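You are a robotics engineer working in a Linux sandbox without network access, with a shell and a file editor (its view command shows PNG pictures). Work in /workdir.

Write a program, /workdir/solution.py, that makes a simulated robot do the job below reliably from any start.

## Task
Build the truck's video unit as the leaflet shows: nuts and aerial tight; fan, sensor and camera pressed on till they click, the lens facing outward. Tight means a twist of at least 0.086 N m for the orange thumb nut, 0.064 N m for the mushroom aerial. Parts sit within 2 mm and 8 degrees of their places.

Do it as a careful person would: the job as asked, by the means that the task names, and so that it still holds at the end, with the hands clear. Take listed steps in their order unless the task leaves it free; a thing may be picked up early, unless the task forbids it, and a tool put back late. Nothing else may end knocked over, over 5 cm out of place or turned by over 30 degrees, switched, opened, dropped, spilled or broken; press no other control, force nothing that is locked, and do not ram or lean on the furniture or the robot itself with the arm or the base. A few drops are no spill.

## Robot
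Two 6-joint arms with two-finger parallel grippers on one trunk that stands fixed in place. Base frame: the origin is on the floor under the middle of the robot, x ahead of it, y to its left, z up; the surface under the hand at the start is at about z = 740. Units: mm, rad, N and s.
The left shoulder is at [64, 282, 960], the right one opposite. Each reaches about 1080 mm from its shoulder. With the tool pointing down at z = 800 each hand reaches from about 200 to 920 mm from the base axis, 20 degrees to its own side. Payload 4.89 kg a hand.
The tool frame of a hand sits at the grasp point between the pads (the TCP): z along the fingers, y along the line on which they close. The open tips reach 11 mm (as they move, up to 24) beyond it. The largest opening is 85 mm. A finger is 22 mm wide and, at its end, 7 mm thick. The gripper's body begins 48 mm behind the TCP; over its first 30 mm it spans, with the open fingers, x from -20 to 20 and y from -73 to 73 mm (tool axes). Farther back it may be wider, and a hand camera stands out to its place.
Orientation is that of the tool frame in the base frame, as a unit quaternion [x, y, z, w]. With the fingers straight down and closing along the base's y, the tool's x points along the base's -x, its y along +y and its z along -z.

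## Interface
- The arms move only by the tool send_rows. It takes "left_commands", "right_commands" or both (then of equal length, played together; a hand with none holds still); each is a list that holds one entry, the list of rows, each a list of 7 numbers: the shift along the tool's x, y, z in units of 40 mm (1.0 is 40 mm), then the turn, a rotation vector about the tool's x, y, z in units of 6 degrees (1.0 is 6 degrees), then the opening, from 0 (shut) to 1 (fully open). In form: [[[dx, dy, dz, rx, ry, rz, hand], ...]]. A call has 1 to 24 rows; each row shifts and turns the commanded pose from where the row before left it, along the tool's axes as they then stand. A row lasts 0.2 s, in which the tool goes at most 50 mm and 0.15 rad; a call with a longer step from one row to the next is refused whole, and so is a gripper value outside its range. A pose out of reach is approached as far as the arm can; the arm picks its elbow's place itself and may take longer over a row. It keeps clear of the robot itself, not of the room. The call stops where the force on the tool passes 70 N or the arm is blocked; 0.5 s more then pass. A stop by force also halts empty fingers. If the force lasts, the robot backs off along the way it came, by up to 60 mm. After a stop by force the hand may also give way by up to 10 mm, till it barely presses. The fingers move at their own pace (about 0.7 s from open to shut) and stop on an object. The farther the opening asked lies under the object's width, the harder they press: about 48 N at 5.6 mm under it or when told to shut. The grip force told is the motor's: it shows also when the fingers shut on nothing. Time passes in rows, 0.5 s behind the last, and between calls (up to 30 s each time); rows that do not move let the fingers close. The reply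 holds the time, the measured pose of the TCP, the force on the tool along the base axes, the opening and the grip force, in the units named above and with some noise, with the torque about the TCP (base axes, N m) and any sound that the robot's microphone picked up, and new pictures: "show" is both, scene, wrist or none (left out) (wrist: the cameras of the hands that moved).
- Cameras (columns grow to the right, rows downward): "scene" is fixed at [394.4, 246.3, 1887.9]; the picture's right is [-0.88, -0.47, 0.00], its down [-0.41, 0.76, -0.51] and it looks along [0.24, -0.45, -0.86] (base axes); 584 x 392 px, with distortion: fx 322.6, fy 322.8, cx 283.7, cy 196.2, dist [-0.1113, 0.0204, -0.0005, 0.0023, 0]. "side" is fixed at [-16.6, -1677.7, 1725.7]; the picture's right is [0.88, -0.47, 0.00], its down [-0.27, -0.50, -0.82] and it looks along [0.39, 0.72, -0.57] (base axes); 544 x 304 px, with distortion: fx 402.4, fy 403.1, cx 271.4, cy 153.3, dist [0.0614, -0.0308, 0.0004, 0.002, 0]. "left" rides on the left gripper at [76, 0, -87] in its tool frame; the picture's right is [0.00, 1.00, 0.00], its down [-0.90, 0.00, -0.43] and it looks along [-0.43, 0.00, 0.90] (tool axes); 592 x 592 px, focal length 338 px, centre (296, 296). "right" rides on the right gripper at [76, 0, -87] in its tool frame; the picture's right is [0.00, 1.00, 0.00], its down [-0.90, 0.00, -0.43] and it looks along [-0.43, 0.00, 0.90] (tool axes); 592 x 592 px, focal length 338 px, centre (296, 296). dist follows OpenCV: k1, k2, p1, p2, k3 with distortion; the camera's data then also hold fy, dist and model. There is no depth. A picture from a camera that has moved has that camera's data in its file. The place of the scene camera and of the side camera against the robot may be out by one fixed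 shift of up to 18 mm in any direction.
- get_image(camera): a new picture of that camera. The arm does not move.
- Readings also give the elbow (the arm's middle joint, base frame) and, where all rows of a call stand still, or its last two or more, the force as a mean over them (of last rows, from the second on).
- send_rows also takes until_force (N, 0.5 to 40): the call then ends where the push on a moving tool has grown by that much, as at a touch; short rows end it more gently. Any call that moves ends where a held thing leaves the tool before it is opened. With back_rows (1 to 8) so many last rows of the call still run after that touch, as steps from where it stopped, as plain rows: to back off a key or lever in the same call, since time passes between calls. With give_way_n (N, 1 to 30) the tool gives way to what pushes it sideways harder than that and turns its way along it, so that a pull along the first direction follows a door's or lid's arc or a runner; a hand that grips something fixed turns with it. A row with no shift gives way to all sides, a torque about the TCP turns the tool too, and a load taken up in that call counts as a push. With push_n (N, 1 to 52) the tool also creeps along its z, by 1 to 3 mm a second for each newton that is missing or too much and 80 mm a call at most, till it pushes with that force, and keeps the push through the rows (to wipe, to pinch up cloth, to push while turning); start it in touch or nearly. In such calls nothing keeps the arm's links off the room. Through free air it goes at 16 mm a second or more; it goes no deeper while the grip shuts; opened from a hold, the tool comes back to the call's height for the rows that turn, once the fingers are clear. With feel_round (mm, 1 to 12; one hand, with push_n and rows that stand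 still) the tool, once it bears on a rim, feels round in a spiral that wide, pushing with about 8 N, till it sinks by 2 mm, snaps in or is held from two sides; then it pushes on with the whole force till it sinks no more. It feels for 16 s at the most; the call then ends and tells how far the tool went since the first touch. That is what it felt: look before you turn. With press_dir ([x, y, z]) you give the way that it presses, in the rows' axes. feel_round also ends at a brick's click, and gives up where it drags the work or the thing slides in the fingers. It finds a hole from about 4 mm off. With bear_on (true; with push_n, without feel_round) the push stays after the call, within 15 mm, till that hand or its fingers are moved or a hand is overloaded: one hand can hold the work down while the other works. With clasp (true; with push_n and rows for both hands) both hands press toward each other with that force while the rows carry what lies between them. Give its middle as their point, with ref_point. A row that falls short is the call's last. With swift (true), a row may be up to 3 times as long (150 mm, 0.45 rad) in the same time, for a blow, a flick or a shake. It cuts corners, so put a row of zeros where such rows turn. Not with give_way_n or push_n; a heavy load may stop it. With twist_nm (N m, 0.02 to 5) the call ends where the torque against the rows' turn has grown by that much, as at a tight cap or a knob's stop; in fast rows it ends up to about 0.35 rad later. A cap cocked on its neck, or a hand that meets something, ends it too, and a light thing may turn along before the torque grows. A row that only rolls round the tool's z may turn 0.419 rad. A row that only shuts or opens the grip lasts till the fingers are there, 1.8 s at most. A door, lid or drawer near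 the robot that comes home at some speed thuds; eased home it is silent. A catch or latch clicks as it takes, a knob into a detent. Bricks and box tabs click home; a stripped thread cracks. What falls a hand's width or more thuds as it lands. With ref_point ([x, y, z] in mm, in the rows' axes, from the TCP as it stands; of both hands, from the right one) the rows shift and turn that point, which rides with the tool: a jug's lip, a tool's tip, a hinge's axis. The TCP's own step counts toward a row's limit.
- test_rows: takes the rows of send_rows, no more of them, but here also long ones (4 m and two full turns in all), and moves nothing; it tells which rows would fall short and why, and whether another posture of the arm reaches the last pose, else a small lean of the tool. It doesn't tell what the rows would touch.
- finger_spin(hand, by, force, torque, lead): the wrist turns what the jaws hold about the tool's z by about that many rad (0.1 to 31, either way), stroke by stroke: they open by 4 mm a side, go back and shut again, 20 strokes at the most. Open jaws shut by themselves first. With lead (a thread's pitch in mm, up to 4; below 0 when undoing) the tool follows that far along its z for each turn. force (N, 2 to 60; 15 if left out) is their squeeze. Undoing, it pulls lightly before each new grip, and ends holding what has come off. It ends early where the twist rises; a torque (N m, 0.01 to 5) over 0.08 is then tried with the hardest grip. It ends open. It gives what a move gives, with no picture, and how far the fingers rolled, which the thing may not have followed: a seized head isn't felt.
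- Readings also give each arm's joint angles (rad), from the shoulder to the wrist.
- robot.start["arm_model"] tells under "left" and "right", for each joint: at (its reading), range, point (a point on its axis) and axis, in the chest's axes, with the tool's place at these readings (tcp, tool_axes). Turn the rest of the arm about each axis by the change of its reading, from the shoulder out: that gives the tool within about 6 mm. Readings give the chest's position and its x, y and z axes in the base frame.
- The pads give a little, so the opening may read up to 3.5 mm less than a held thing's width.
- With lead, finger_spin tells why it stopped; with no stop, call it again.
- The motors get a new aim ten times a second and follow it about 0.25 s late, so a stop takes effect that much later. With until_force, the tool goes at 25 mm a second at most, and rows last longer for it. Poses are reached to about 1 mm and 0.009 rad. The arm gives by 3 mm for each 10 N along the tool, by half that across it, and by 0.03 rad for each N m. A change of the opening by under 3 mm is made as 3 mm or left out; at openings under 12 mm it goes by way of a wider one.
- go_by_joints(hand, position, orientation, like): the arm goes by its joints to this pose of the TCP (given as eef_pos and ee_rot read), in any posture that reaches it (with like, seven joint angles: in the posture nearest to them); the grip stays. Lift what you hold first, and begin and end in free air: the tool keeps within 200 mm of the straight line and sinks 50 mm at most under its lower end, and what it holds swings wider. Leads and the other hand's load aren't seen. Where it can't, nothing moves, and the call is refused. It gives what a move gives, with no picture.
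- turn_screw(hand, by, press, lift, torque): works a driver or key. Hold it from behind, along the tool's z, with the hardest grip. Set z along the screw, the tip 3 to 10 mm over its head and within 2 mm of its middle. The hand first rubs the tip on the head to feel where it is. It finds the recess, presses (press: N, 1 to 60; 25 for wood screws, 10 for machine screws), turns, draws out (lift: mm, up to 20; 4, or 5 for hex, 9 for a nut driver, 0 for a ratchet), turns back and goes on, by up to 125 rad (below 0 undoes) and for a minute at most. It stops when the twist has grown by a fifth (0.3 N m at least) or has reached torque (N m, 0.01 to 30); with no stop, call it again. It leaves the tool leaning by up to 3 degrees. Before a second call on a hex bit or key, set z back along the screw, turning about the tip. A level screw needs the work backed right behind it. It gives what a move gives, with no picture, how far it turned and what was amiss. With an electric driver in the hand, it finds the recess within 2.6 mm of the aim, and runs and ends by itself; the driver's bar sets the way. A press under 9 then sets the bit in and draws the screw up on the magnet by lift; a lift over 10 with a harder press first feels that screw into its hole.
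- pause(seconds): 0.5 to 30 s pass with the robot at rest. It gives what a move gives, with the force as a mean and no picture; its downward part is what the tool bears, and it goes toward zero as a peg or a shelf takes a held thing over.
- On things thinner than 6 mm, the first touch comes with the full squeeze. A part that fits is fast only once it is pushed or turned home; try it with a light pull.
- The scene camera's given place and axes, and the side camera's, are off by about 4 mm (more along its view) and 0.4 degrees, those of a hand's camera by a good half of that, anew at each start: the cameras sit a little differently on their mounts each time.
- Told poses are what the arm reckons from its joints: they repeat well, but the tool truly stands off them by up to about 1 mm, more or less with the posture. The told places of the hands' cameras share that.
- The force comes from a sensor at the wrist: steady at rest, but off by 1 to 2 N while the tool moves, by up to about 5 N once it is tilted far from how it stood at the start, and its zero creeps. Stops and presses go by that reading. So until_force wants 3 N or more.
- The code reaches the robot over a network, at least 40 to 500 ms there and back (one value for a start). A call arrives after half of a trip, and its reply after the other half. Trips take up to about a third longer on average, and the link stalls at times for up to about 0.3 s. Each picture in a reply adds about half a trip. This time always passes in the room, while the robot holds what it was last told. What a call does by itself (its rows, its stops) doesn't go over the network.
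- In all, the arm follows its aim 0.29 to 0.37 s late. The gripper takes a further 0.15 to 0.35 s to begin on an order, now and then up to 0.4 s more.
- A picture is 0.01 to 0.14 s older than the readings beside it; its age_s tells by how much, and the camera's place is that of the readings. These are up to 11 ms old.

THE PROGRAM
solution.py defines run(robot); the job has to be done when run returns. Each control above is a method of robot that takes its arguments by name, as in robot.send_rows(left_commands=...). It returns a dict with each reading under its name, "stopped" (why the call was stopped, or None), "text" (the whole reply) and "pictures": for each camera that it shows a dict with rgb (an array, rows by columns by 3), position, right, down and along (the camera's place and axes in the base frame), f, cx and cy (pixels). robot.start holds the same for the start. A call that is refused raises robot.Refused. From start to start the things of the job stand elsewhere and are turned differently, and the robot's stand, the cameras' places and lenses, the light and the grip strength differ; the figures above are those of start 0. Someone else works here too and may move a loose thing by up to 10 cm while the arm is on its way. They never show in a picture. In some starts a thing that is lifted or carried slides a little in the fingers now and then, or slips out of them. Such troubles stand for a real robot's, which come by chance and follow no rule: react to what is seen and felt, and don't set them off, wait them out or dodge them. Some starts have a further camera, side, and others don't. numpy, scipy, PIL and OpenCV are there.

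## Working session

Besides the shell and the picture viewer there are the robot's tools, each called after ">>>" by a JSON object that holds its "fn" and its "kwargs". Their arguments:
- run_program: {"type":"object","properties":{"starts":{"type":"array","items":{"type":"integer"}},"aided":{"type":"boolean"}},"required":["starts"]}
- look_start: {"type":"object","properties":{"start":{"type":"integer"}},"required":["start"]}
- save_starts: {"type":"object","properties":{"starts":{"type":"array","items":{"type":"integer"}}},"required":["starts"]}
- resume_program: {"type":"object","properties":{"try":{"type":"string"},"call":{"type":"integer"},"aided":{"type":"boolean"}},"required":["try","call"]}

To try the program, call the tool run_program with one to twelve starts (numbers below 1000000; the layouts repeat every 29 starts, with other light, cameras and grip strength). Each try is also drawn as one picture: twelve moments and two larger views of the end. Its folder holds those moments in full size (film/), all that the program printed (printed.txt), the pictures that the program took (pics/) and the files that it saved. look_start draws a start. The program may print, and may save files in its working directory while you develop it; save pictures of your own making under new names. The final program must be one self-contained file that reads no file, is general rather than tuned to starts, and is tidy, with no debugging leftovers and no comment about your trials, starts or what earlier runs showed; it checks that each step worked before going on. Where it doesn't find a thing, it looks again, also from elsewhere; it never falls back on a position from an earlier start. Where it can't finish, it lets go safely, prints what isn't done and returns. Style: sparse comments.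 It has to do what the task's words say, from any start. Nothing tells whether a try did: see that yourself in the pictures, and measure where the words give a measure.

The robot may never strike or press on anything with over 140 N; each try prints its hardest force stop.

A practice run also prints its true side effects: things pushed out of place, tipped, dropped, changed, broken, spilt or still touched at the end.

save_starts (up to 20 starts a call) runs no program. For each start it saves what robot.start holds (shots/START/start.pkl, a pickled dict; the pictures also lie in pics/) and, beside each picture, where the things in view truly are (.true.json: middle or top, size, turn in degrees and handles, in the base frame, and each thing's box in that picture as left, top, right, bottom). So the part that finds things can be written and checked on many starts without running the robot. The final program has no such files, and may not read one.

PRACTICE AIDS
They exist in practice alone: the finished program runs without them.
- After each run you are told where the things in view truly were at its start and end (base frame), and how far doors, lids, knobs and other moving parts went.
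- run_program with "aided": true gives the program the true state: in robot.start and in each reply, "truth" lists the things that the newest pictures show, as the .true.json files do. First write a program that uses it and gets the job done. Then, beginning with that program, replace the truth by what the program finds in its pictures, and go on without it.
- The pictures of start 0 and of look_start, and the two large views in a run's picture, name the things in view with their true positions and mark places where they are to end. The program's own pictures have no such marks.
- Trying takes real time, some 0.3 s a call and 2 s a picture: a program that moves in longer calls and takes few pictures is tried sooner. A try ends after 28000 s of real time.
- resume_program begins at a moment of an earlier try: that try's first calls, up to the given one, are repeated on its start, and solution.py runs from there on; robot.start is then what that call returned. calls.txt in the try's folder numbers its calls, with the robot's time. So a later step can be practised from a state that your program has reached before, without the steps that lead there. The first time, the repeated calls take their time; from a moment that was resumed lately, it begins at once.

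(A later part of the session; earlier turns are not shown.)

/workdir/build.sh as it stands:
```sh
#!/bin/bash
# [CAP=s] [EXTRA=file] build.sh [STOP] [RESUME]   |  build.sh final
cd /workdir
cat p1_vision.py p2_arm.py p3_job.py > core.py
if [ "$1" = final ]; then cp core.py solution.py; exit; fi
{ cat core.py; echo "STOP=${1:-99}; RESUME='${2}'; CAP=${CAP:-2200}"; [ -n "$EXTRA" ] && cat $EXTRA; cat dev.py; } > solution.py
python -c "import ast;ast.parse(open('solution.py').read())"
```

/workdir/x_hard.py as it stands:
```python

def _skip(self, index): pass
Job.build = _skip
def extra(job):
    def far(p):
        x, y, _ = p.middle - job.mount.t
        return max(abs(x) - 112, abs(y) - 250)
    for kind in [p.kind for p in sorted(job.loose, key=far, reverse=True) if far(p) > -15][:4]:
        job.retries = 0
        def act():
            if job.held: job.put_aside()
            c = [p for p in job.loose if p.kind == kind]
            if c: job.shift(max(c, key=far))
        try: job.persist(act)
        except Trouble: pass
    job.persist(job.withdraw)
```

>>> {"fn": "run_program", "kwargs": {"starts": [36,45,49,7,16,13,21,26], "aided": true}}

```text
start 36: the program ran to its end; ended at 222 s after 153 calls; force stops 0; side effects: none; picture: runs/017_start36/film.png
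truly, at the start (base frame, mm): brass standoff middle [500.0, -189.0, 753.0], turned -47.0 degrees; red grommet middle [632.0, 251.0, 751.0], turned 10.0 degrees; brass standoff middle [481.0, -122.0, 753.0], turned 82.0 degrees; red grommet middle [637.0, -32.0, 751.0], turned -171.0 degrees; brass standoff middle [468.0, -150.0, 753.0], turned 94.0 degrees; red grommet middle [513.0, 13.0, 751.0], turned -7.0 degrees; green power board middle [541.0, 216.0, 752.0], turned 148.0 degrees; purple transmitter board middle [654.0, 145.0, 756.0], turned 81.0 degrees; orange thumb nut middle [674.0, -211.0, 748.0], turned -99.0 degrees; orange thumb nut middle [645.0, -105.0, 754.0], turned 165.0 degrees; round fan middle [458.0, -34.0, 751.0], turned 9.0 degrees; white camera middle [460.0, 154.0, 760.0], turned 97.0 degrees; yellow position sensor middle [454.0, 52.0, 753.0], turned -55.0 degrees; mushroom aerial middle [409.0, -106.0, 749.0], turned 10.0 degrees; folded club t-shirt middle [501.0, -328.0, 771.0], turned -89.0 degrees; thermometer middle [699.0, 360.0, 749.0], turned -84.0 degrees
truly, at the end (base frame, mm): red grommet middle [514.0, 105.0, 751.0], turned -177.0 degrees; brass standoff middle [500.0, -189.0, 753.0], turned -47.0 degrees; red grommet middle [632.0, 251.0, 751.0], turned 10.0 degrees; brass standoff middle [481.0, -122.0, 753.0], turned 82.0 degrees; red grommet middle [637.0, -32.0, 751.0], turned -171.0 degrees; brass standoff middle [468.0, -150.0, 753.0], turned 94.0 degrees; brass standoff middle [594.0, 175.0, 753.0], turned -110.0 degrees; green power board middle [541.0, 216.0, 752.0], turned 148.0 degrees; purple transmitter board middle [654.0, 145.0, 756.0], turned 81.0 degrees; orange thumb nut middle [594.0, -143.0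, 754.0], turned -86.0 degrees; orange thumb nut middle [645.0, -105.0, 754.0], turned 165.0 degrees; round fan middle [458.0, -34.0, 751.0], turned 9.0 degrees; white camera middle [460.0, 154.0, 760.0], turned 97.0 degrees; yellow position sensor middle [491.0, 39.0, 753.0], turned -83.0 degrees; mushroom aerial middle [559.0, -88.0, 755.0], turned 5.0 degrees; folded club t-shirt middle [501.0, -328.0, 771.0], turned -89.0 degrees
placed 0 t 222 cpu 32

start 45: the program ran to its end; ended at 229 s after 149 calls; force stops 0; side effects: none; picture: runs/017_start45/film.png
truly, at the start (base frame, mm): red grommet middle [816.0, 240.0, 751.0], turned 164.0 degrees; brass standoff middle [706.0, -81.0, 753.0], turned -147.0 degrees; red grommet middle [638.0, 306.0, 745.0], turned 45.0 degrees; brass standoff middle [635.0, 239.0, 747.0], turned -46.0 degrees; red grommet middle [822.0, -103.0, 751.0], turned 73.0 degrees; brass standoff middle [859.0, -172.0, 753.0], turned -96.0 degrees; red grommet middle [631.0, -132.0, 745.0], turned 92.0 degrees; brass standoff middle [642.0, 28.0, 745.0], turned -89.0 degrees; green power board middle [876.0, 171.0, 752.0], turned 71.0 degrees; purple transmitter board middle [718.0, -143.0, 756.0], turned -76.0 degrees; orange thumb nut middle [660.0, 125.0, 754.0], turned -26.0 degrees; orange thumb nut middle [855.0, 251.0, 754.0], turned 42.0 degrees; round fan middle [880.0, -36.0, 751.0], turned 44.0 degrees; white camera middle [749.0, 316.0, 761.0], turned 90.0 degrees; yellow position sensor middle [805.0, -168.0, 753.0], turned -144.0 degrees; mushroom aerial middle [695.0, 20.0, 755.0], turned 68.0 degrees
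truly, at the end (base frame, mm): red grommet middle [816.0, 240.0, 751.0], turned 164.0 degrees; brass standoff middle [706.0, -81.0, 753.0], turned -147.0 degrees; red grommet middle [780.0, 205.0, 751.0], turned 43.0 degrees; brass standoff middle [734.0, 207.0, 753.0], turned -47.0 degrees; red grommet middle [822.0, -103.0, 751.0], turned 73.0 degrees; red grommet middle [748.0, -79.0, 751.0], turned 89.0 degrees; green power board middle [876.0, 171.0, 752.0], turned 71.0 degrees; purple transmitter board middle [718.0, -143.0, 756.0], turned -76.0 degrees; orange thumb nut middle [660.0, 125.0, 754.0], turned -26.0 degrees; orange thumb nut middle [855.0, 251.0, 754.0], turned 42.0 degrees; round fan middle [881.0, -36.0, 751.0], turned 44.0 degrees; white camera middle [761.0, 257.0, 760.0], turned 59.0 degrees; yellow position sensor middle [805.0, -168.0, 753.0], turned -144.0 degrees; mushroom aerial middle [695.0, 21.0, 755.0], turned 68.0 degrees; caddy middle [682.0, 418.0, 757.0], turned -90.0 degrees; folded club t-shirt middle [701.0, -328.0, 771.0], turned -89.0 degrees
placed 0 t 229 cpu 24

start 49: the program ran to its end; ended at 214 s after 147 calls; force stops 0; side effects: none; picture: runs/017_start49/film.png
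truly, at the start (base frame, mm): red grommet middle [793.0, 69.0, 751.0], turned 132.0 degrees; brass standoff middle [747.0, 190.0, 753.0], turned -119.0 degrees; red grommet middle [760.0, 158.0, 751.0], turned -80.0 degrees; brass standoff middle [639.0, 175.0, 753.0], turned -122.0 degrees; red grommet middle [713.0, -86.0, 751.0], turned -32.0 degrees; brass standoff middle [786.0, -191.0, 753.0], turned -116.0 degrees; red grommet middle [776.0, -72.0, 751.0], turned -16.0 degrees; brass standoff middle [835.0, -176.0, 745.0], turned 95.0 degrees; green power board middle [811.0, 271.0, 752.0], turned -168.0 degrees; purple transmitter board middle [618.0, -139.0, 756.0], turned 146.0 degrees; orange thumb nut middle [697.0, 164.0, 754.0], turned -151.0 degrees; orange thumb nut middle [591.0, 201.0, 748.0], turned -163.0 degrees; round fan middle [830.0, -70.0, 751.0], turned 75.0 degrees; white camera middle [675.0, 312.0, 758.0], turned -148.0 degrees; yellow position sensor middle [753.0, -150.0, 753.0], turned 57.0 degrees; mushroom aerial middle [648.0, 75.0, 755.0], turned -172.0 degrees
truly, at the end (base frame, mm): red grommet middle [793.0, 69.0, 751.0], turned 132.0 degrees; brass standoff middle [639.0, 175.0, 753.0], turned -122.0 degrees; red grommet middle [713.0, -86.0, 751.0], turned -32.0 degrees; green power board middle [811.0, 271.0, 752.0], turned -168.0 degrees; purple transmitter board middle [617.0, -139.0, 756.0], turned 146.0 degrees; orange thumb nut middle [682.0, 218.0, 754.0], turned -150.0 degrees; round fan middle [730.0, 251.0, 751.0], turned 72.0 degrees; white camera middle [675.0, 312.0, 758.0], turned -148.0 degrees; mushroom aerial middle [647.0, 75.0, 755.0], turned -172.0 degrees; caddy middle [632.0, 417.0, 757.0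], turned -90.0 degrees; folded club t-shirt middle [651.0, -328.0, 771.0], turned -89.0 degrees; folded club t-shirt middle [649.0, -336.0, 750.0], turned -91.0 degrees
the fingers met something over the standoff; trying again
placed 0 t 214 cpu 35

start 7: the program ran to its end; ended at 233 s after 148 calls; force stops 0; side effects: none; picture: runs/017_start7/film.png
truly, at the start (base frame, mm): red grommet middle [514.0, 105.0, 751.0], turned -177.0 degrees; brass standoff middle [500.0, -189.0, 753.0], turned -47.0 degrees; red grommet middle [632.0, 251.0, 751.0], turned 10.0 degrees; brass standoff middle [481.0, -122.0, 753.0], turned 82.0 degrees; red grommet middle [637.0, -32.0, 751.0], turned -171.0 degrees; brass standoff middle [468.0, -150.0, 753.0], turned 94.0 degrees; red grommet middle [513.0, 13.0, 751.0], turned -7.0 degrees; brass standoff middle [434.0, 109.0, 747.0], turned -107.0 degrees; green power board middle [541.0, 216.0, 752.0], turned 148.0 degrees; purple transmitter board middle [654.0, 145.0, 756.0], turned 81.0 degrees; orange thumb nut middle [674.0, -211.0, 748.0], turned -99.0 degrees; orange thumb nut middle [645.0, -105.0, 754.0], turned 165.0 degrees; round fan middle [458.0, -34.0, 751.0], turned 9.0 degrees; white camera middle [460.0, 154.0, 760.0], turned 97.0 degrees; yellow position sensor middle [454.0, 52.0, 753.0], turned -55.0 degrees; mushroom aerial middle [409.0, -106.0, 749.0], turned 10.0 degrees
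truly, at the end (base frame, mm): red grommet middle [514.0, 105.0, 751.0], turned -177.0 degrees; brass standoff middle [500.0, -189.0, 753.0], turned -47.0 degrees; red grommet middle [632.0, 251.0, 751.0], turned 10.0 degrees; brass standoff middle [481.0, -122.0, 753.0], turned 82.0 degrees; red grommet middle [637.0, -32.0, 751.0], turned -171.0 degrees; brass standoff middle [468.0, -150.0, 753.0], turned 94.0 degrees; brass standoff middle [565.0, 174.0, 753.0], turned -104.0 degrees; green power board middle [541.0, 216.0, 752.0], turned 148.0 degrees; purple transmitter board middle [654.0, 145.0, 756.0], turned 81.0 degrees; orange thumb nut middle [645.0, -105.0, 754.0], turned 165.0 degrees; round fan middle [458.0, -34.0, 751.0], turned 9.0 degrees; white camera middle [460.0, 154.0, 760.0], turned 97.0 degrees; yellow position sensor middle [490.0, 54.0, 753.0], turned -52.0 degrees; mushroom aerial middle [566.0, -88.0, 755.0], turned 15.0 degrees; caddy middle [482.0, 417.0, 757.0], turned -90.0 degrees; folded club t-shirt middle [501.0, -328.0, 771.0], turned -89.0 degrees
placed 0 t 232 cpu 39

start 16: the program ran to its end; ended at 248 s after 149 calls; force stops 0; side effects: none; picture: runs/017_start16/film.png
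truly, at the start (base frame, mm): red grommet middle [816.0, 240.0, 751.0], turned 164.0 degrees; brass standoff middle [706.0, -81.0, 753.0], turned -147.0 degrees; red grommet middle [638.0, 306.0, 745.0], turned 45.0 degrees; brass standoff middle [635.0, 239.0, 747.0], turned -46.0 degrees; red grommet middle [822.0, -103.0, 751.0], turned 73.0 degrees; brass standoff middle [859.0, -172.0, 753.0], turned -96.0 degrees; red grommet middle [631.0, -132.0, 745.0], turned 92.0 degrees; brass standoff middle [642.0, 28.0, 745.0], turned -89.0 degrees; green power board middle [876.0, 171.0, 752.0], turned 71.0 degrees; purple transmitter board middle [718.0, -143.0, 756.0], turned -76.0 degrees; orange thumb nut middle [660.0, 125.0, 754.0], turned -26.0 degrees; orange thumb nut middle [855.0, 251.0, 754.0], turned 42.0 degrees; round fan middle [880.0, -36.0, 751.0], turned 44.0 degrees; white camera middle [749.0, 316.0, 761.0], turned 90.0 degrees; yellow position sensor middle [805.0, -168.0, 753.0], turned -144.0 degrees; mushroom aerial middle [695.0, 20.0, 755.0], turned 68.0 degrees
truly, at the end (base frame, mm): red grommet middle [816.0, 240.0, 751.0], turned 164.0 degrees; brass standoff middle [706.0, -81.0, 753.0], turned -147.0 degrees; brass standoff middle [734.0, 205.0, 753.0], turned -42.0 degrees; red grommet middle [822.0, -103.0, 751.0], turned 73.0 degrees; brass standoff middle [859.0, -172.0, 753.0], turned -96.0 degrees; red grommet middle [749.0, -79.0, 751.0], turned 91.0 degrees; brass standoff middle [642.0, 28.0, 745.0], turned -89.0 degrees; green power board middle [876.0, 171.0, 752.0], turned 71.0 degrees; purple transmitter board middle [718.0, -143.0, 756.0], turned -76.0 degrees; orange thumb nut middle [660.0, 125.0, 754.0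], turned -26.0 degrees; orange thumb nut middle [855.0, 251.0, 754.0], turned 42.0 degrees; round fan middle [881.0, -36.0, 751.0], turned 44.0 degrees; white camera middle [799.0, 197.0, 760.0], turned -120.0 degrees; yellow position sensor middle [805.0, -168.0, 753.0], turned -144.0 degrees; mushroom aerial middle [695.0, 21.0, 755.0], turned 68.0 degrees; caddy middle [682.0, 418.0, 757.0], turned -89.0 degrees
placed 0 t 248 cpu 21

start 13: the program ran to its end; ended at 246 s after 153 calls; force stops 0; side effects: none; picture: runs/017_start13/film.png
truly, at the start (base frame, mm): red grommet middle [759.0, 119.0, 751.0], turned -51.0 degrees; brass standoff middle [788.0, -66.0, 747.0], turned 142.0 degrees; red grommet middle [584.0, -65.0, 751.0], turned -30.0 degrees; brass standoff middle [774.0, 84.0, 753.0], turned 10.0 degrees; red grommet middle [767.0, 251.0, 751.0], turned -120.0 degrees; brass standoff middle [561.0, 108.0, 753.0], turned -64.0 degrees; red grommet middle [765.0, 297.0, 751.0], turned 96.0 degrees; brass standoff middle [787.0, -194.0, 747.0], turned 155.0 degrees; green power board middle [662.0, 201.0, 752.0], turned 8.0 degrees; purple transmitter board middle [644.0, -158.0, 756.0], turned -115.0 degrees; orange thumb nut middle [676.0, -44.0, 754.0], turned 103.0 degrees; orange thumb nut middle [655.0, 258.0, 754.0], turned 167.0 degrees; round fan middle [555.0, -7.0, 751.0], turned -55.0 degrees; white camera middle [750.0, 47.0, 760.0], turned 88.0 degrees; yellow position sensor middle [548.0, -104.0, 751.0], turned -3.0 degrees; mushroom aerial middle [764.0, -136.0, 752.0], turned -78.0 degrees
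truly, at the end (base frame, mm): red grommet middle [759.0, 119.0, 751.0], turned -51.0 degrees; brass standoff middle [723.0, -65.0, 753.0], turned 141.0 degrees; red grommet middle [584.0, -65.0, 751.0], turned -30.0 degrees; brass standoff middle [740.0, 160.0, 753.0], turned 1.0 degrees; red grommet middle [767.0, 251.0, 751.0], turned -120.0 degrees; red grommet middle [765.0, 297.0, 751.0], turned 96.0 degrees; brass standoff middle [693.0, -110.0, 753.0], turned 168.0 degrees; green power board middle [662.0, 201.0, 752.0], turned 8.0 degrees; purple transmitter board middle [644.0, -158.0, 756.0], turned -115.0 degrees; orange thumb nut middle [676.0, -44.0, 754.0], turned 103.0 degrees; orange thumb nut middle [655.0, 258.0, 754.0], turned 167.0 degrees; round fan middle [555.0, -7.0, 751.0], turned -55.0 degrees; white camera middle [750.0, 47.0, 760.0], turned 88.0 degrees; yellow position sensor middle [633.0, -81.0, 753.0], turned -32.0 degrees; mushroom aerial middle [764.0, -135.0, 752.0], turned -78.0 degrees; caddy middle [582.0, 417.0, 757.0], turned -90.0 degrees
placed 0 t 246 cpu 36

start 21: the program ran to its end; ended at 236 s after 145 calls; force stops 0; side effects: none; picture: runs/017_start21/film.png
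truly, at the start (base frame, mm): red grommet middle [817.0, 234.0, 751.0], turned 155.0 degrees; brass standoff middle [676.0, 176.0, 753.0], turned -16.0 degrees; red grommet middle [701.0, 319.0, 745.0], turned 92.0 degrees; brass standoff middle [815.0, -89.0, 753.0], turned -142.0 degrees; brass standoff middle [717.0, -192.0, 753.0], turned -126.0 degrees; red grommet middle [777.0, 215.0, 751.0], turned -78.0 degrees; brass standoff middle [884.0, -205.0, 745.0], turned 21.0 degrees; green power board middle [756.0, 272.0, 752.0], turned -2.0 degrees; purple transmitter board middle [692.0, 12.0, 756.0], turned -89.0 degrees; orange thumb nut middle [849.0, -167.0, 754.0], turned -97.0 degrees; orange thumb nut middle [663.0, 77.0, 754.0], turned -159.0 degrees; round fan middle [639.0, 242.0, 749.0], turned 153.0 degrees; white camera middle [897.0, 212.0, 754.0], turned 81.0 degrees; yellow position sensor middle [741.0, -56.0, 753.0], turned 159.0 degrees; mushroom aerial middle [720.0, -148.0, 755.0], turned 111.0 degrees; folded club t-shirt middle [701.0, -328.0, 771.0], turned -89.0 degrees
truly, at the end (base frame, mm): brass standoff middle [676.0, 176.0, 753.0], turned -16.0 degrees; red grommet middle [736.0, 203.0, 751.0], turned 93.0 degrees; brass standoff middle [884.0, -205.0, 745.0], turned 21.0 degrees; green power board middle [756.0, 272.0, 752.0], turned -2.0 degrees; purple transmitter board middle [692.0, 12.0, 756.0], turned -89.0 degrees; orange thumb nut middle [663.0, 77.0, 754.0], turned -159.0 degrees; round fan middle [765.0, 175.0, 751.0], turned -167.0 degrees; white camera middle [841.0, 186.0, 760.0], turned 90.0 degrees; yellow position sensor middle [741.0, -56.0, 753.0], turned 159.0 degrees; mushroom aerial middle [720.0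, -148.0, 755.0], turned 111.0 degrees; caddy middle [682.0, 417.0, 757.0], turned -90.0 degrees; folded club t-shirt middle [701.0, -328.0, 771.0], turned -89.0 degrees; folded club t-shirt middle [699.0, -336.0, 750.0], turned -91.0 degrees
the fingers met something over the camera; trying again
placed 0 t 236 cpu 42

start 26: the program ran to its end; ended at 210 s after 149 calls; force stops 0; side effects: none; picture: runs/017_start26/film.png
truly, at the start (base frame, mm): red grommet middle [653.0, 295.0, 751.0], turned 59.0 degrees; brass standoff middle [573.0, 319.0, 745.0], turned -176.0 degrees; red grommet middle [797.0, 266.0, 745.0], turned 158.0 degrees; brass standoff middle [591.0, 121.0, 753.0], turned 138.0 degrees; red grommet middle [542.0, 17.0, 746.0], turned -91.0 degrees; brass standoff middle [798.0, -177.0, 747.0], turned -154.0 degrees; red grommet middle [798.0, 97.0, 745.0], turned -63.0 degrees; brass standoff middle [618.0, -186.0, 753.0], turned -172.0 degrees; green power board middle [650.0, 228.0, 752.0], turned -79.0 degrees; purple transmitter board middle [750.0, -83.0, 756.0], turned 130.0 degrees; orange thumb nut middle [592.0, 209.0, 754.0], turned 37.0 degrees; orange thumb nut middle [641.0, -92.0, 754.0], turned 172.0 degrees; round fan middle [593.0, 67.0, 751.0], turned 26.0 degrees; white camera middle [729.0, 241.0, 760.0], turned -48.0 degrees; yellow position sensor middle [789.0, -11.0, 747.0], turned -172.0 degrees; mushroom aerial middle [648.0, -137.0, 755.0], turned 180.0 degrees
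truly, at the end (base frame, mm): red grommet middle [653.0, 295.0, 751.0], turned 59.0 degrees; brass standoff middle [695.0, 171.0, 751.0], turned 180.0 degrees; red grommet middle [740.0, 191.0, 751.0], turned 156.0 degrees; brass standoff middle [591.0, 121.0, 753.0], turned 138.0 degrees; brass standoff middle [698.0, -122.0, 753.0], turned -165.0 degrees; red grommet middle [740.0, 144.0, 751.0], turned -66.0 degrees; brass standoff middle [618.0, -186.0, 753.0], turned -172.0 degrees; green power board middle [650.0, 228.0, 752.0], turned -79.0 degrees; purple transmitter board middle [750.0, -83.0, 756.0], turned 130.0 degrees; orange thumb nut middle [592.0, 209.0, 754.0], turned 37.0 degrees; orange thumb nut middle [641.0, -92.0, 754.0], turned 172.0 degrees; round fan middle [593.0, 67.0, 751.0], turned 26.0 degrees; white camera middle [729.0, 241.0, 760.0], turned -48.0 degrees; yellow position sensor middle [789.0, -11.0, 747.0], turned -172.0 degrees; mushroom aerial middle [648.0, -137.0, 755.0], turned 180.0 degrees; caddy middle [582.0, 417.0, 757.0], turned -90.0 degrees
placed 0 t 210 cpu 23
```

```bash
cd /workdir && cp p?_*.py bak/ && CAP=2600 ./build.sh 99
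```

```text
(no output)
```

>>> {"fn": "run_program", "kwargs": {"starts": [70,71,72,73,74,75,76,77,78,79,80,81], "aided": true}}

```text
start 70: the program ran to its end; ended at 2177 s after 1516 calls; force stops 0; side effects: none; picture: runs/018_start70/film.png
truly, at the start (base frame, mm): red grommet middle [712.0, 107.0, 751.0], turned 25.0 degrees; red grommet middle [640.0, -26.0, 746.0], turned -85.0 degrees; brass standoff middle [865.0, -4.0, 753.0], turned 113.0 degrees; red grommet middle [705.0, -29.0, 751.0], turned -94.0 degrees; brass standoff middle [633.0, -112.0, 747.0], turned -134.0 degrees; red grommet middle [670.0, 185.0, 751.0], turned 93.0 degrees; brass standoff middle [723.0, -190.0, 753.0], turned -178.0 degrees; green power board middle [728.0, 202.0, 752.0], turned -27.0 degrees; purple transmitter board middle [638.0, 49.0, 754.0], turned 49.0 degrees; orange thumb nut middle [866.0, 323.0, 748.0], turned -168.0 degrees; orange thumb nut middle [868.0, 240.0, 754.0], turned 77.0 degrees; round fan middle [840.0, 180.0, 751.0], turned -90.0 degrees; white camera middle [635.0, 176.0, 754.0], turned 105.0 degrees; yellow position sensor middle [868.0, -163.0, 753.0], turned -161.0 degrees; mushroom aerial middle [846.0, -48.0, 756.0], turned 145.0 degrees; folded club t-shirt middle [701.0, -328.0, 771.0], turned -89.0 degrees
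truly, at the end (base frame, mm): red grommet middle [745.0, 75.0, 756.0], turned 111.0 degrees; brass standoff middle [890.0, 26.0, 745.0], turned 93.0 degrees; red grommet middle [745.0, 34.0, 756.0], turned 148.0 degrees; brass standoff middle [865.0, -4.0, 753.0], turned 113.0 degrees; red grommet middle [785.0, 75.0, 756.0], turned -89.0 degrees; brass standoff middle [633.0, -112.0, 747.0], turned -134.0 degrees; red grommet middle [785.0, 34.0, 756.0], turned 75.0 degrees; green power board middle [728.0, 202.0, 752.0], turned -27.0 degrees; purple transmitter board middle [638.0, 49.0, 754.0], turned 49.0 degrees; orange thumb nut middle [866.0, 323.0, 748.0], turned -168.0 degrees; orange thumb nut middle [868.0, 242.0, 754.0], turned 72.0 degrees; round fan middle [840.0, 180.0, 751.0], turned -90.0 degrees; white camera middle [635.0, 176.0, 754.0], turned 105.0 degrees; yellow position sensor middle [868.0, -163.0, 753.0], turned -161.0 degrees; mushroom aerial middle [844.0, -50.0, 755.0], turned -141.0 degrees; caddy middle [682.0, 417.0, 757.0], turned -90.0 degrees
no green board was found; trying again
no green board was found; trying again
no green board was found; trying again
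no green board was found; trying again
no green board was found; trying again
no green board was found; trying again
no green board was found
Not done: green board, standoff, standoff, standoff, standoff, purple board, nut, nut, fan, camera, sensor, aerial
placed 4 t 2177 cpu 560

start 71: the program ran to its end; ended at 1369 s after 734 calls; force stops 0; side effects: none; picture: runs/018_start71/film.png
truly, at the start (base frame, mm): red grommet middle [759.0, 119.0, 751.0], turned -51.0 degrees; brass standoff middle [788.0, -66.0, 747.0], turned 142.0 degrees; red grommet middle [584.0, -65.0, 751.0], turned -30.0 degrees; red grommet middle [767.0, 251.0, 751.0], turned -120.0 degrees; brass standoff middle [561.0, 108.0, 753.0], turned -64.0 degrees; red grommet middle [765.0, 297.0, 751.0], turned 96.0 degrees; brass standoff middle [787.0, -194.0, 747.0], turned 155.0 degrees; green power board middle [662.0, 201.0, 752.0], turned 8.0 degrees; purple transmitter board middle [644.0, -158.0, 756.0], turned -115.0 degrees; orange thumb nut middle [676.0, -44.0, 754.0], turned 103.0 degrees; orange thumb nut middle [655.0, 258.0, 754.0], turned 167.0 degrees; round fan middle [555.0, -7.0, 751.0], turned -55.0 degrees; white camera middle [750.0, 47.0, 760.0], turned 88.0 degrees; yellow position sensor middle [548.0, -104.0, 751.0], turned -3.0 degrees; mushroom aerial middle [764.0, -136.0, 752.0], turned -78.0 degrees; caddy middle [582.0, 417.0, 757.0], turned -90.0 degrees
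truly, at the end (base frame, mm): green power board middle [668.0, 49.0, 767.0], turned -89.0 degrees; purple transmitter board middle [668.0, 49.0, 787.0], turned -90.0 degrees; orange thumb nut middle [688.0, 29.0, 789.0], turned -114.0 degrees; orange thumb nut middle [648.0, 69.0, 789.0], turned 79.0 degrees; round fan middle [668.0, 49.0, 795.0], turned -76.0 degrees; white camera middle [668.0, 112.0, 765.0], turned -89.0 degrees; yellow position sensor middle [652.0, -9.0, 758.0], turned 35.0 degrees; mushroom aerial middle [686.0, -13.0, 789.0], turned -34.0 degrees; caddy middle [582.0, 417.0, 757.0], turned -90.0 degrees; folded club t-shirt middle [601.0, -328.0, 771.0], turned -89.0 degrees; folded club t-shirt middle [599.0, -336.0, 750.0], turned -91.0 degrees; stopwatch middle [721.0, 437.0, 748.0], turned -82.0 degrees; transponder middle [715.0, 360.0, 748.0], turned -102.0 degrees
the fingers did not get the grommet; trying again
placed 16 t 1369 cpu 74

start 72: the program ran to its end; ended at 1554 s after 725 calls; force stops 0; side effects: none; picture: runs/018_start72/film.png
truly, at the start (base frame, mm): red grommet middle [818.0, 229.0, 751.0], turned -176.0 degrees; brass standoff middle [638.0, -4.0, 747.0], turned -109.0 degrees; red grommet middle [701.0, -9.0, 751.0], turned -132.0 degrees; brass standoff middle [643.0, -92.0, 747.0], turned 169.0 degrees; red grommet middle [660.0, 134.0, 751.0], turned -123.0 degrees; brass standoff middle [811.0, -171.0, 753.0], turned 4.0 degrees; red grommet middle [854.0, -27.0, 751.0], turned -171.0 degrees; brass standoff middle [898.0, -50.0, 747.0], turned -72.0 degrees; green power board middle [753.0, 285.0, 752.0], turned -178.0 degrees; purple transmitter board middle [879.0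, -99.0, 756.0], turned 0.0 degrees; orange thumb nut middle [889.0, -187.0, 748.0], turned -14.0 degrees; orange thumb nut middle [655.0, 65.0, 754.0], turned 9.0 degrees; round fan middle [841.0, 58.0, 751.0], turned 110.0 degrees; white camera middle [702.0, 104.0, 760.0], turned 119.0 degrees; yellow position sensor middle [786.0, -102.0, 753.0], turned 30.0 degrees; mushroom aerial middle [893.0, 36.0, 753.0], turned 70.0 degrees
truly, at the end (base frame, mm): green power board middle [766.0, 56.0, 767.0], turned -91.0 degrees; purple transmitter board middle [766.0, 56.0, 787.0], turned -90.0 degrees; orange thumb nut middle [786.0, 36.0, 789.0], turned -101.0 degrees; orange thumb nut middle [746.0, 76.0, 789.0], turned 50.0 degrees; round fan middle [766.0, 56.0, 795.0], turned 88.0 degrees; white camera middle [766.0, 119.0, 765.0], turned -90.0 degrees; yellow position sensor middle [749.0, -2.0, 758.0], turned 68.0 degrees; mushroom aerial middle [783.0, -6.0, 789.0], turned -131.0 degrees; caddy middle [682.0, 417.0, 757.0], turned -90.0 degrees; folded club t-shirt middle [701.0, -328.0, 771.0], turned -89.0 degrees; folded club t-shirt middle [699.0, -336.0, 750.0], turned -91.0 degrees
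the hand met something near the nut; trying again
placed 16 t 1554 cpu 100

start 73: the program ran to its end; ended at 1367 s after 670 calls; force stops 0; side effects: none; picture: runs/018_start73/film.png
truly, at the start (base frame, mm): red grommet middle [770.0, 288.0, 751.0], turned 117.0 degrees; brass standoff middle [598.0, 156.0, 753.0], turned -16.0 degrees; red grommet middle [773.0, 121.0, 751.0], turned 71.0 degrees; brass standoff middle [583.0, 114.0, 753.0], turned 38.0 degrees; red grommet middle [620.0, -107.0, 751.0], turned 68.0 degrees; brass standoff middle [597.0, 48.0, 753.0], turned 114.0 degrees; red grommet middle [728.0, -75.0, 751.0], turned -8.0 degrees; brass standoff middle [604.0, -10.0, 753.0], turned -41.0 degrees; green power board middle [656.0, 245.0, 752.0], turned 171.0 degrees; purple transmitter board middle [531.0, -31.0, 753.0], turned 172.0 degrees; orange thumb nut middle [562.0, 48.0, 754.0], turned 165.0 degrees; orange thumb nut middle [734.0, 284.0, 754.0], turned -41.0 degrees; round fan middle [543.0, 178.0, 749.0], turned 121.0 degrees; white camera middle [787.0, 249.0, 758.0], turned -57.0 degrees; yellow position sensor middle [788.0, -112.0, 750.0], turned 176.0 degrees; mushroom aerial middle [749.0, 5.0, 755.0], turned -91.0 degrees
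truly, at the end (base frame, mm): brass standoff middle [683.0, 77.0, 770.0], turned 21.0 degrees; red grommet middle [643.0, 77.0, 756.0], turned 138.0 degrees; brass standoff middle [643.0, 78.0, 770.0], turned 103.0 degrees; red grommet middle [683.0, 77.0, 756.0], turned -23.0 degrees; green power board middle [662.0, 57.0, 767.0], turned -90.0 degrees; purple transmitter board middle [663.0, 58.0, 787.0], turned -91.0 degrees; orange thumb nut middle [643.0, 77.0, 789.0], turned 12.0 degrees; orange thumb nut middle [683.0, 37.0, 789.0], turned 71.0 degrees; round fan middle [663.0, 58.0, 795.0], turned 59.0 degrees; white camera middle [664.0, 120.0, 765.0], turned -91.0 degrees; yellow position sensor middle [645.0, -1.0, 758.0], turned -156.0 degrees; mushroom aerial middle [679.0, -5.0, 789.0], turned -73.0 degrees; caddy middle [582.0, 417.0, 757.0], turned -90.0 degrees; folded club t-shirt middle [601.0, -328.0, 771.0], turned -89.0 degrees; folded club t-shirt middle [599.0, -336.0, 750.0], turned -91.0 degrees; stopwatch middle [721.0, 437.0, 748.0], turned -82.0 degrees
placed 16 t 1367 cpu 52

start 74: the program ran to its end; ended at 1411 s after 720 calls; force stops 0; side effects: none; picture: runs/018_start74/film.png
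truly, at the start (base frame, mm): red grommet middle [816.0, 240.0, 751.0], turned 164.0 degrees; brass standoff middle [706.0, -81.0, 753.0], turned -147.0 degrees; red grommet middle [638.0, 306.0, 745.0], turned 45.0 degrees; brass standoff middle [635.0, 239.0, 747.0], turned -46.0 degrees; red grommet middle [822.0, -103.0, 751.0], turned 73.0 degrees; brass standoff middle [859.0, -172.0, 753.0], turned -96.0 degrees; red grommet middle [631.0, -132.0, 745.0], turned 92.0 degrees; brass standoff middle [642.0, 28.0, 745.0], turned -89.0 degrees; green power board middle [876.0, 171.0, 752.0], turned 71.0 degrees; purple transmitter board middle [718.0, -143.0, 756.0], turned -76.0 degrees; orange thumb nut middle [660.0, 125.0, 754.0], turned -26.0 degrees; orange thumb nut middle [855.0, 251.0, 754.0], turned 42.0 degrees; round fan middle [880.0, -36.0, 751.0], turned 44.0 degrees; white camera middle [749.0, 316.0, 761.0], turned 90.0 degrees; yellow position sensor middle [805.0, -168.0, 753.0], turned -144.0 degrees; mushroom aerial middle [695.0, 20.0, 755.0], turned 68.0 degrees
truly, at the end (base frame, mm): red grommet middle [786.0, 32.0, 756.0], turned 55.0 degrees; brass standoff middle [747.0, 31.0, 770.0], turned -153.0 degrees; green power board middle [767.0, 51.0, 767.0], turned -90.0 degrees; purple transmitter board middle [767.0, 52.0, 787.0], turned -90.0 degrees; orange thumb nut middle [747.0, 72.0, 789.0], turned 43.0 degrees; orange thumb nut middle [787.0, 32.0, 789.0], turned 71.0 degrees; round fan middle [767.0, 52.0, 795.0], turned 44.0 degrees; white camera middle [767.0, 115.0, 765.0], turned -89.0 degrees; yellow position sensor middle [750.0, -6.0, 758.0], turned -134.0 degrees; mushroom aerial middle [784.0, -10.0, 789.0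], turned -101.0 degrees; caddy middle [682.0, 417.0, 757.0], turned -90.0 degrees; folded club t-shirt middle [701.0, -328.0, 771.0], turned -89.0 degrees; folded club t-shirt middle [699.0, -336.0, 750.0], turned -91.0 degrees
the fingers met something over the grommet; trying again
placed 16 t 1411 cpu 54

start 75: the program ran to its end; ended at 1475 s after 612 calls; force stops 0; side effects: none; picture: runs/018_start75/film.png
truly, at the start (base frame, mm): red grommet middle [432.0, 178.0, 745.0], turned 110.0 degrees; brass standoff middle [577.0, -136.0, 753.0], turned -18.0 degrees; red grommet middle [437.0, 60.0, 745.0], turned 68.0 degrees; brass standoff middle [610.0, -68.0, 753.0], turned 121.0 degrees; red grommet middle [623.0, -14.0, 751.0], turned 92.0 degrees; brass standoff middle [646.0, -67.0, 753.0], turned -105.0 degrees; red grommet middle [459.0, 263.0, 751.0], turned 138.0 degrees; brass standoff middle [664.0, 10.0, 753.0], turned 177.0 degrees; green power board middle [544.0, 193.0, 752.0], turned -90.0 degrees; purple transmitter board middle [565.0, -80.0, 756.0], turned -90.0 degrees; orange thumb nut middle [580.0, -185.0, 754.0], turned 38.0 degrees; orange thumb nut middle [509.0, 90.0, 754.0], turned 112.0 degrees; round fan middle [670.0, 175.0, 751.0], turned 149.0 degrees; white camera middle [543.0, 251.0, 760.0], turned 130.0 degrees; yellow position sensor middle [629.0, -119.0, 753.0], turned 41.0 degrees; mushroom aerial middle [501.0, 32.0, 756.0], turned -119.0 degrees
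truly, at the end (base frame, mm): green power board middle [566.0, 53.0, 767.0], turned -90.0 degrees; purple transmitter board middle [565.0, 53.0, 787.0], turned -90.0 degrees; orange thumb nut middle [585.0, 33.0, 789.0], turned -118.0 degrees; orange thumb nut middle [545.0, 73.0, 789.0], turned 46.0 degrees; round fan middle [565.0, 53.0, 795.0], turned 129.0 degrees; white camera middle [565.0, 116.0, 765.0], turned -90.0 degrees; yellow position sensor middle [549.0, -5.0, 758.0], turned 108.0 degrees; mushroom aerial middle [583.0, -9.0, 789.0], turned -71.0 degrees; folded club t-shirt middle [501.0, -328.0, 771.0], turned -89.0 degrees; caddy middle [482.0, 417.0, 757.0], turned -90.0 degrees; folded club t-shirt middle [499.0, -336.0, 750.0], turned -91.0 degrees; stopwatch middle [621.0, 437.0, 748.0], turned -82.0 degrees; transponder middle [615.0, 360.0, 748.0], turned -102.0 degrees; thermometer middle [699.0, 360.0, 749.0], turned -84.0 degrees; tachometer middle [710.0, 435.0, 749.0], turned -95.0 degrees
placed 16 t 1475 cpu 57

start 76: the program ran to its end; ended at 1443 s after 702 calls; force stops 0; side effects: none; picture: runs/018_start76/film.png
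truly, at the start (base frame, mm): red grommet middle [627.0, 289.0, 751.0], turned -4.0 degrees; brass standoff middle [617.0, -42.0, 753.0], turned 142.0 degrees; red grommet middle [551.0, 152.0, 751.0], turned -170.0 degrees; brass standoff middle [639.0, -191.0, 753.0], turned 13.0 degrees; red grommet middle [621.0, 216.0, 751.0], turned 127.0 degrees; brass standoff middle [444.0, -44.0, 747.0], turned -47.0 degrees; red grommet middle [695.0, 127.0, 745.0], turned 123.0 degrees; brass standoff middle [440.0, -180.0, 747.0], turned 130.0 degrees; green power board middle [555.0, 248.0, 752.0], turned 164.0 degrees; purple transmitter board middle [473.0, 18.0, 756.0], turned -65.0 degrees; orange thumb nut middle [670.0, -44.0, 754.0], turned -89.0 degrees; orange thumb nut middle [667.0, -11.0, 754.0], turned -174.0 degrees; round fan middle [447.0, 87.0, 750.0], turned -161.0 degrees; white camera middle [688.0, 180.0, 758.0], turned -41.0 degrees; yellow position sensor middle [620.0, -100.0, 753.0], turned -81.0 degrees; mushroom aerial middle [455.0, -106.0, 752.0], turned 163.0 degrees
truly, at the end (base frame, mm): brass standoff middle [585.0, 74.0, 770.0], turned -146.0 degrees; green power board middle [565.0, 54.0, 767.0], turned -90.0 degrees; purple transmitter board middle [565.0, 54.0, 787.0], turned -90.0 degrees; orange thumb nut middle [545.0, 74.0, 789.0], turned 154.0 degrees; orange thumb nut middle [585.0, 34.0, 789.0], turned -116.0 degrees; round fan middle [565.0, 54.0, 795.0], turned 168.0 degrees; white camera middle [565.0, 117.0, 765.0], turned -92.0 degrees; yellow position sensor middle [548.0, -4.0, 758.0], turned -47.0 degrees; mushroom aerial middle [582.0, -8.0, 789.0], turned -171.0 degrees; caddy middle [482.0, 417.0, 757.0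], turned -90.0 degrees; folded club t-shirt middle [501.0, -328.0, 771.0], turned -89.0 degrees; folded club t-shirt middle [499.0, -336.0, 750.0], turned -91.0 degrees; stopwatch middle [621.0, 437.0, 748.0], turned -82.0 degrees; transponder middle [615.0, 360.0, 748.0], turned -102.0 degrees; thermometer middle [699.0, 360.0, 749.0], turned -84.0 degrees; tachometer middle [710.0, 435.0, 749.0], turned -95.0 degrees
the fingers did not get the grommet; trying again
placed 16 t 1442 cpu 65

start 77: the program ran to its end; ended at 1279 s after 644 calls; force stops 0; side effects: none; picture: runs/018_start77/film.png
truly, at the start (base frame, mm): red grommet middle [729.0, 208.0, 751.0], turned -130.0 degrees; brass standoff middle [733.0, 296.0, 753.0], turned 77.0 degrees; red grommet middle [622.0, 71.0, 751.0], turned -41.0 degrees; brass standoff middle [849.0, -82.0, 747.0], turned 139.0 degrees; red grommet middle [776.0, 142.0, 751.0], turned 48.0 degrees; brass standoff middle [822.0, 132.0, 753.0], turned 152.0 degrees; red grommet middle [627.0, 111.0, 751.0], turned -132.0 degrees; brass standoff middle [774.0, 72.0, 753.0], turned -177.0 degrees; green power board middle [580.0, 212.0, 750.0], turned 129.0 degrees; purple transmitter board middle [604.0, -8.0, 756.0], turned -174.0 degrees; orange thumb nut middle [849.0, -19.0, 748.0], turned 35.0 degrees; orange thumb nut middle [856.0, 179.0, 748.0], turned -175.0 degrees; round fan middle [737.0, -72.0, 751.0], turned 48.0 degrees; white camera middle [771.0, 193.0, 760.0], turned -108.0 degrees; yellow position sensor middle [599.0, -99.0, 752.0], turned 86.0 degrees; mushroom aerial middle [824.0, -168.0, 753.0], turned 47.0 degrees
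truly, at the end (base frame, mm): green power board middle [718.0, 56.0, 767.0], turned -91.0 degrees; purple transmitter board middle [718.0, 56.0, 787.0], turned -92.0 degrees; orange thumb nut middle [699.0, 76.0, 789.0], turned 149.0 degrees; orange thumb nut middle [738.0, 35.0, 789.0], turned -118.0 degrees; round fan middle [718.0, 56.0, 795.0], turned 27.0 degrees; white camera middle [720.0, 119.0, 765.0], turned -92.0 degrees; yellow position sensor middle [700.0, -2.0, 758.0], turned 130.0 degrees; mushroom aerial middle [734.0, -7.0, 789.0], turned -143.0 degrees; caddy middle [632.0, 417.0, 757.0], turned -90.0 degrees; folded club t-shirt middle [651.0, -328.0, 771.0], turned -89.0 degrees; folded club t-shirt middle [649.0, -336.0, 750.0], turned -91.0 degrees
placed 16 t 1279 cpu 80

start 78: the program ran to its end; ended at 593 s after 417 calls; force stops 0; side effects: none; picture: runs/018_start78/film.png
truly, at the start (base frame, mm): red grommet middle [793.0, 69.0, 751.0], turned 132.0 degrees; brass standoff middle [747.0, 190.0, 753.0], turned -119.0 degrees; red grommet middle [760.0, 158.0, 751.0], turned -80.0 degrees; brass standoff middle [639.0, 175.0, 753.0], turned -122.0 degrees; red grommet middle [713.0, -86.0, 751.0], turned -32.0 degrees; brass standoff middle [786.0, -191.0, 753.0], turned -116.0 degrees; red grommet middle [776.0, -72.0, 751.0], turned -16.0 degrees; brass standoff middle [835.0, -176.0, 745.0], turned 95.0 degrees; green power board middle [811.0, 271.0, 752.0], turned -168.0 degrees; purple transmitter board middle [618.0, -139.0, 756.0], turned 146.0 degrees; orange thumb nut middle [697.0, 164.0, 754.0], turned -151.0 degrees; orange thumb nut middle [591.0, 201.0, 748.0], turned -163.0 degrees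; round fan middle [830.0, -70.0, 751.0], turned 75.0 degrees; white camera middle [675.0, 312.0, 758.0], turned -148.0 degrees; yellow position sensor middle [753.0, -150.0, 753.0], turned 57.0 degrees; mushroom aerial middle [648.0, 75.0, 755.0], turned -172.0 degrees
truly, at the end (base frame, mm): brass standoff middle [730.0, 36.0, 770.0], turned -132.0 degrees; brass standoff middle [691.0, 76.0, 770.0], turned -98.0 degrees; red grommet middle [691.0, 37.0, 756.0], turned -34.0 degrees; green power board middle [711.0, 56.0, 767.0], turned -91.0 degrees; purple transmitter board middle [612.0, -137.0, 756.0], turned 146.0 degrees; orange thumb nut middle [696.0, 166.0, 754.0], turned -152.0 degrees; orange thumb nut middle [591.0, 201.0, 748.0], turned -163.0 degrees; round fan middle [827.0, -70.0, 750.0], turned 76.0 degrees; white camera middle [675.0, 314.0, 758.0], turned -148.0 degrees; yellow position sensor middle [748.0, -150.0, 753.0], turned 56.0 degrees; mushroom aerial middle [645.0, 76.0, 755.0], turned -172.0 degrees; caddy middle [632.0, 417.0, 757.0], turned -90.0 degrees; folded club t-shirt middle [651.0, -328.0, 771.0], turned -89.0 degrees; folded club t-shirt middle [649.0, -336.0, 750.0], turned -91.0 degrees
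the fingers did not get the grommet; trying again
the fingers met something over the standoff; trying again
the fingers met something over the standoff; trying again
the fingers did not get the standoff; trying again
there is no way to take the standoff; trying again
there is no way to take the standoff; trying again
there is no way to take the standoff; trying again
there is no way to take the standoff
Not done: standoff, purple board, nut, nut, fan, camera, sensor, aerial
placed 8 t 593 cpu 77

start 79: the program ran to its end; ended at 1427 s after 755 calls; force stops 0; side effects: none; picture: runs/018_start79/film.png
truly, at the start (base frame, mm): red grommet middle [817.0, 234.0, 751.0], turned 155.0 degrees; brass standoff middle [676.0, 176.0, 753.0], turned -16.0 degrees; red grommet middle [701.0, 319.0, 745.0], turned 92.0 degrees; brass standoff middle [815.0, -89.0, 753.0], turned -142.0 degrees; red grommet middle [849.0, -18.0, 751.0], turned -15.0 degrees; brass standoff middle [717.0, -192.0, 753.0], turned -126.0 degrees; red grommet middle [777.0, 215.0, 751.0], turned -78.0 degrees; brass standoff middle [884.0, -205.0, 745.0], turned 21.0 degrees; green power board middle [756.0, 272.0, 752.0], turned -2.0 degrees; purple transmitter board middle [692.0, 12.0, 756.0], turned -89.0 degrees; orange thumb nut middle [849.0, -167.0, 754.0], turned -97.0 degrees; orange thumb nut middle [663.0, 77.0, 754.0], turned -159.0 degrees; round fan middle [639.0, 242.0, 749.0], turned 153.0 degrees; white camera middle [897.0, 212.0, 754.0], turned 81.0 degrees; yellow position sensor middle [741.0, -56.0, 753.0], turned 159.0 degrees; mushroom aerial middle [720.0, -148.0, 755.0], turned 111.0 degrees
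truly, at the end (base frame, mm): red grommet middle [785.0, 32.0, 756.0], turned 171.0 degrees; brass standoff middle [745.0, 72.0, 770.0], turned 89.0 degrees; red grommet middle [746.0, 32.0, 756.0], turned -61.0 degrees; brass standoff middle [785.0, 33.0, 770.0], turned -116.0 degrees; red grommet middle [745.0, 72.0, 756.0], turned -53.0 degrees; brass standoff middle [745.0, 32.0, 770.0], turned 7.0 degrees; green power board middle [765.0, 53.0, 767.0], turned -90.0 degrees; purple transmitter board middle [765.0, 52.0, 787.0], turned -90.0 degrees; orange thumb nut middle [785.0, 32.0, 789.0], turned -131.0 degrees; orange thumb nut middle [745.0, 72.0, 789.0], turned 60.0 degrees; round fan middle [765.0, 52.0, 795.0], turned -143.0 degrees; white camera middle [765.0, 115.0, 765.0], turned -90.0 degrees; yellow position sensor middle [748.0, -6.0, 758.0], turned 145.0 degrees; mushroom aerial middle [782.0, -10.0, 789.0], turned -101.0 degrees; caddy middle [682.0, 417.0, 757.0], turned -90.0 degrees; folded club t-shirt middle [701.0, -328.0, 771.0], turned -89.0 degrees
the fingers met something over the purple board; trying again
placed 16 t 1427 cpu 75

start 80: the program ran to its end; ended at 1310 s after 618 calls; force stops 0; side effects: none; picture: runs/018_start80/film.png
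truly, at the start (base frame, mm): red grommet middle [613.0, 301.0, 751.0], turned -96.0 degrees; brass standoff middle [483.0, 174.0, 747.0], turned 58.0 degrees; red grommet middle [689.0, 128.0, 751.0], turned -153.0 degrees; brass standoff middle [586.0, -46.0, 753.0], turned -122.0 degrees; red grommet middle [486.0, 229.0, 745.0], turned 95.0 degrees; brass standoff middle [658.0, -61.0, 753.0], turned -167.0 degrees; red grommet middle [555.0, 271.0, 751.0], turned 124.0 degrees; brass standoff middle [627.0, -42.0, 753.0], turned 74.0 degrees; green power board middle [710.0, 282.0, 752.0], turned 17.0 degrees; purple transmitter board middle [493.0, 73.0, 754.0], turned -95.0 degrees; orange thumb nut middle [694.0, -67.0, 754.0], turned -101.0 degrees; orange thumb nut middle [692.0, -15.0, 754.0], turned -68.0 degrees; round fan middle [738.0, 71.0, 749.0], turned -164.0 degrees; white camera middle [637.0, 228.0, 760.0], turned -117.0 degrees; yellow position sensor middle [508.0, -155.0, 753.0], turned 145.0 degrees; mushroom aerial middle [576.0, -112.0, 755.0], turned -109.0 degrees
truly, at the end (base frame, mm): green power board middle [617.0, 53.0, 767.0], turned -89.0 degrees; purple transmitter board middle [617.0, 53.0, 787.0], turned -89.0 degrees; orange thumb nut middle [597.0, 73.0, 789.0], turned 150.0 degrees; orange thumb nut middle [638.0, 33.0, 789.0], turned -133.0 degrees; round fan middle [617.0, 53.0, 795.0], turned 179.0 degrees; white camera middle [617.0, 116.0, 765.0], turned -89.0 degrees; yellow position sensor middle [601.0, -5.0, 758.0], turned 53.0 degrees; mushroom aerial middle [635.0, -9.0, 789.0], turned -151.0 degrees; caddy middle [532.0, 417.0, 757.0], turned -90.0 degrees; folded club t-shirt middle [551.0, -328.0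, 771.0], turned -89.0 degrees; folded club t-shirt middle [549.0, -336.0, 750.0], turned -91.0 degrees; stopwatch middle [671.0, 437.0, 748.0], turned -82.0 degrees; transponder middle [665.0, 360.0, 748.0], turned -102.0 degrees; thermometer middle [749.0, 360.0, 749.0], turned -84.0 degrees; tachometer middle [760.0, 435.0, 749.0], turned -95.0 degrees
placed 16 t 1310 cpu 58

start 81: the program ran to its end; ended at 1455 s after 621 calls; force stops 0; side effects: none; picture: runs/018_start81/film.png
truly, at the start (base frame, mm): red grommet middle [533.0, 83.0, 745.0], turned 92.0 degrees; brass standoff middle [674.0, -193.0, 753.0], turned 2.0 degrees; red grommet middle [734.0, 293.0, 751.0], turned -159.0 degrees; brass standoff middle [740.0, 197.0, 753.0], turned 131.0 degrees; red grommet middle [787.0, 248.0, 746.0], turned -92.0 degrees; brass standoff middle [793.0, 57.0, 747.0], turned 35.0 degrees; red grommet middle [721.0, 98.0, 751.0], turned 155.0 degrees; brass standoff middle [531.0, 156.0, 747.0], turned -123.0 degrees; green power board middle [665.0, 190.0, 752.0], turned -90.0 degrees; purple transmitter board middle [561.0, -88.0, 756.0], turned -161.0 degrees; orange thumb nut middle [755.0, -179.0, 754.0], turned -43.0 degrees; orange thumb nut middle [579.0, 39.0, 754.0], turned -68.0 degrees; round fan middle [620.0, 259.0, 751.0], turned 66.0 degrees; white camera middle [564.0, 288.0, 760.0], turned -126.0 degrees; yellow position sensor middle [797.0, -120.0, 747.0], turned 70.0 degrees; mushroom aerial middle [749.0, -44.0, 756.0], turned -145.0 degrees
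truly, at the end (base frame, mm): green power board middle [668.0, 56.0, 767.0], turned -92.0 degrees; purple transmitter board middle [668.0, 56.0, 787.0], turned -92.0 degrees; orange thumb nut middle [688.0, 35.0, 789.0], turned -138.0 degrees; orange thumb nut middle [649.0, 76.0, 789.0], turned 127.0 degrees; round fan middle [668.0, 56.0, 795.0], turned 73.0 degrees; white camera middle [670.0, 118.0, 765.0], turned -92.0 degrees; yellow position sensor middle [649.0, -2.0, 758.0], turned 110.0 degrees; mushroom aerial middle [683.0, -7.0, 789.0], turned -130.0 degrees; caddy middle [582.0, 417.0, 757.0], turned -90.0 degrees; folded club t-shirt middle [601.0, -328.0, 771.0], turned -89.0 degrees; folded club t-shirt middle [599.0, -336.0, 750.0], turned -91.0 degrees; stopwatch middle [721.0, 437.0, 748.0], turned -82.0 degrees; transponder middle [715.0, 360.0, 748.0], turned -102.0 degrees
placed 16 t 1455 cpu 59
```

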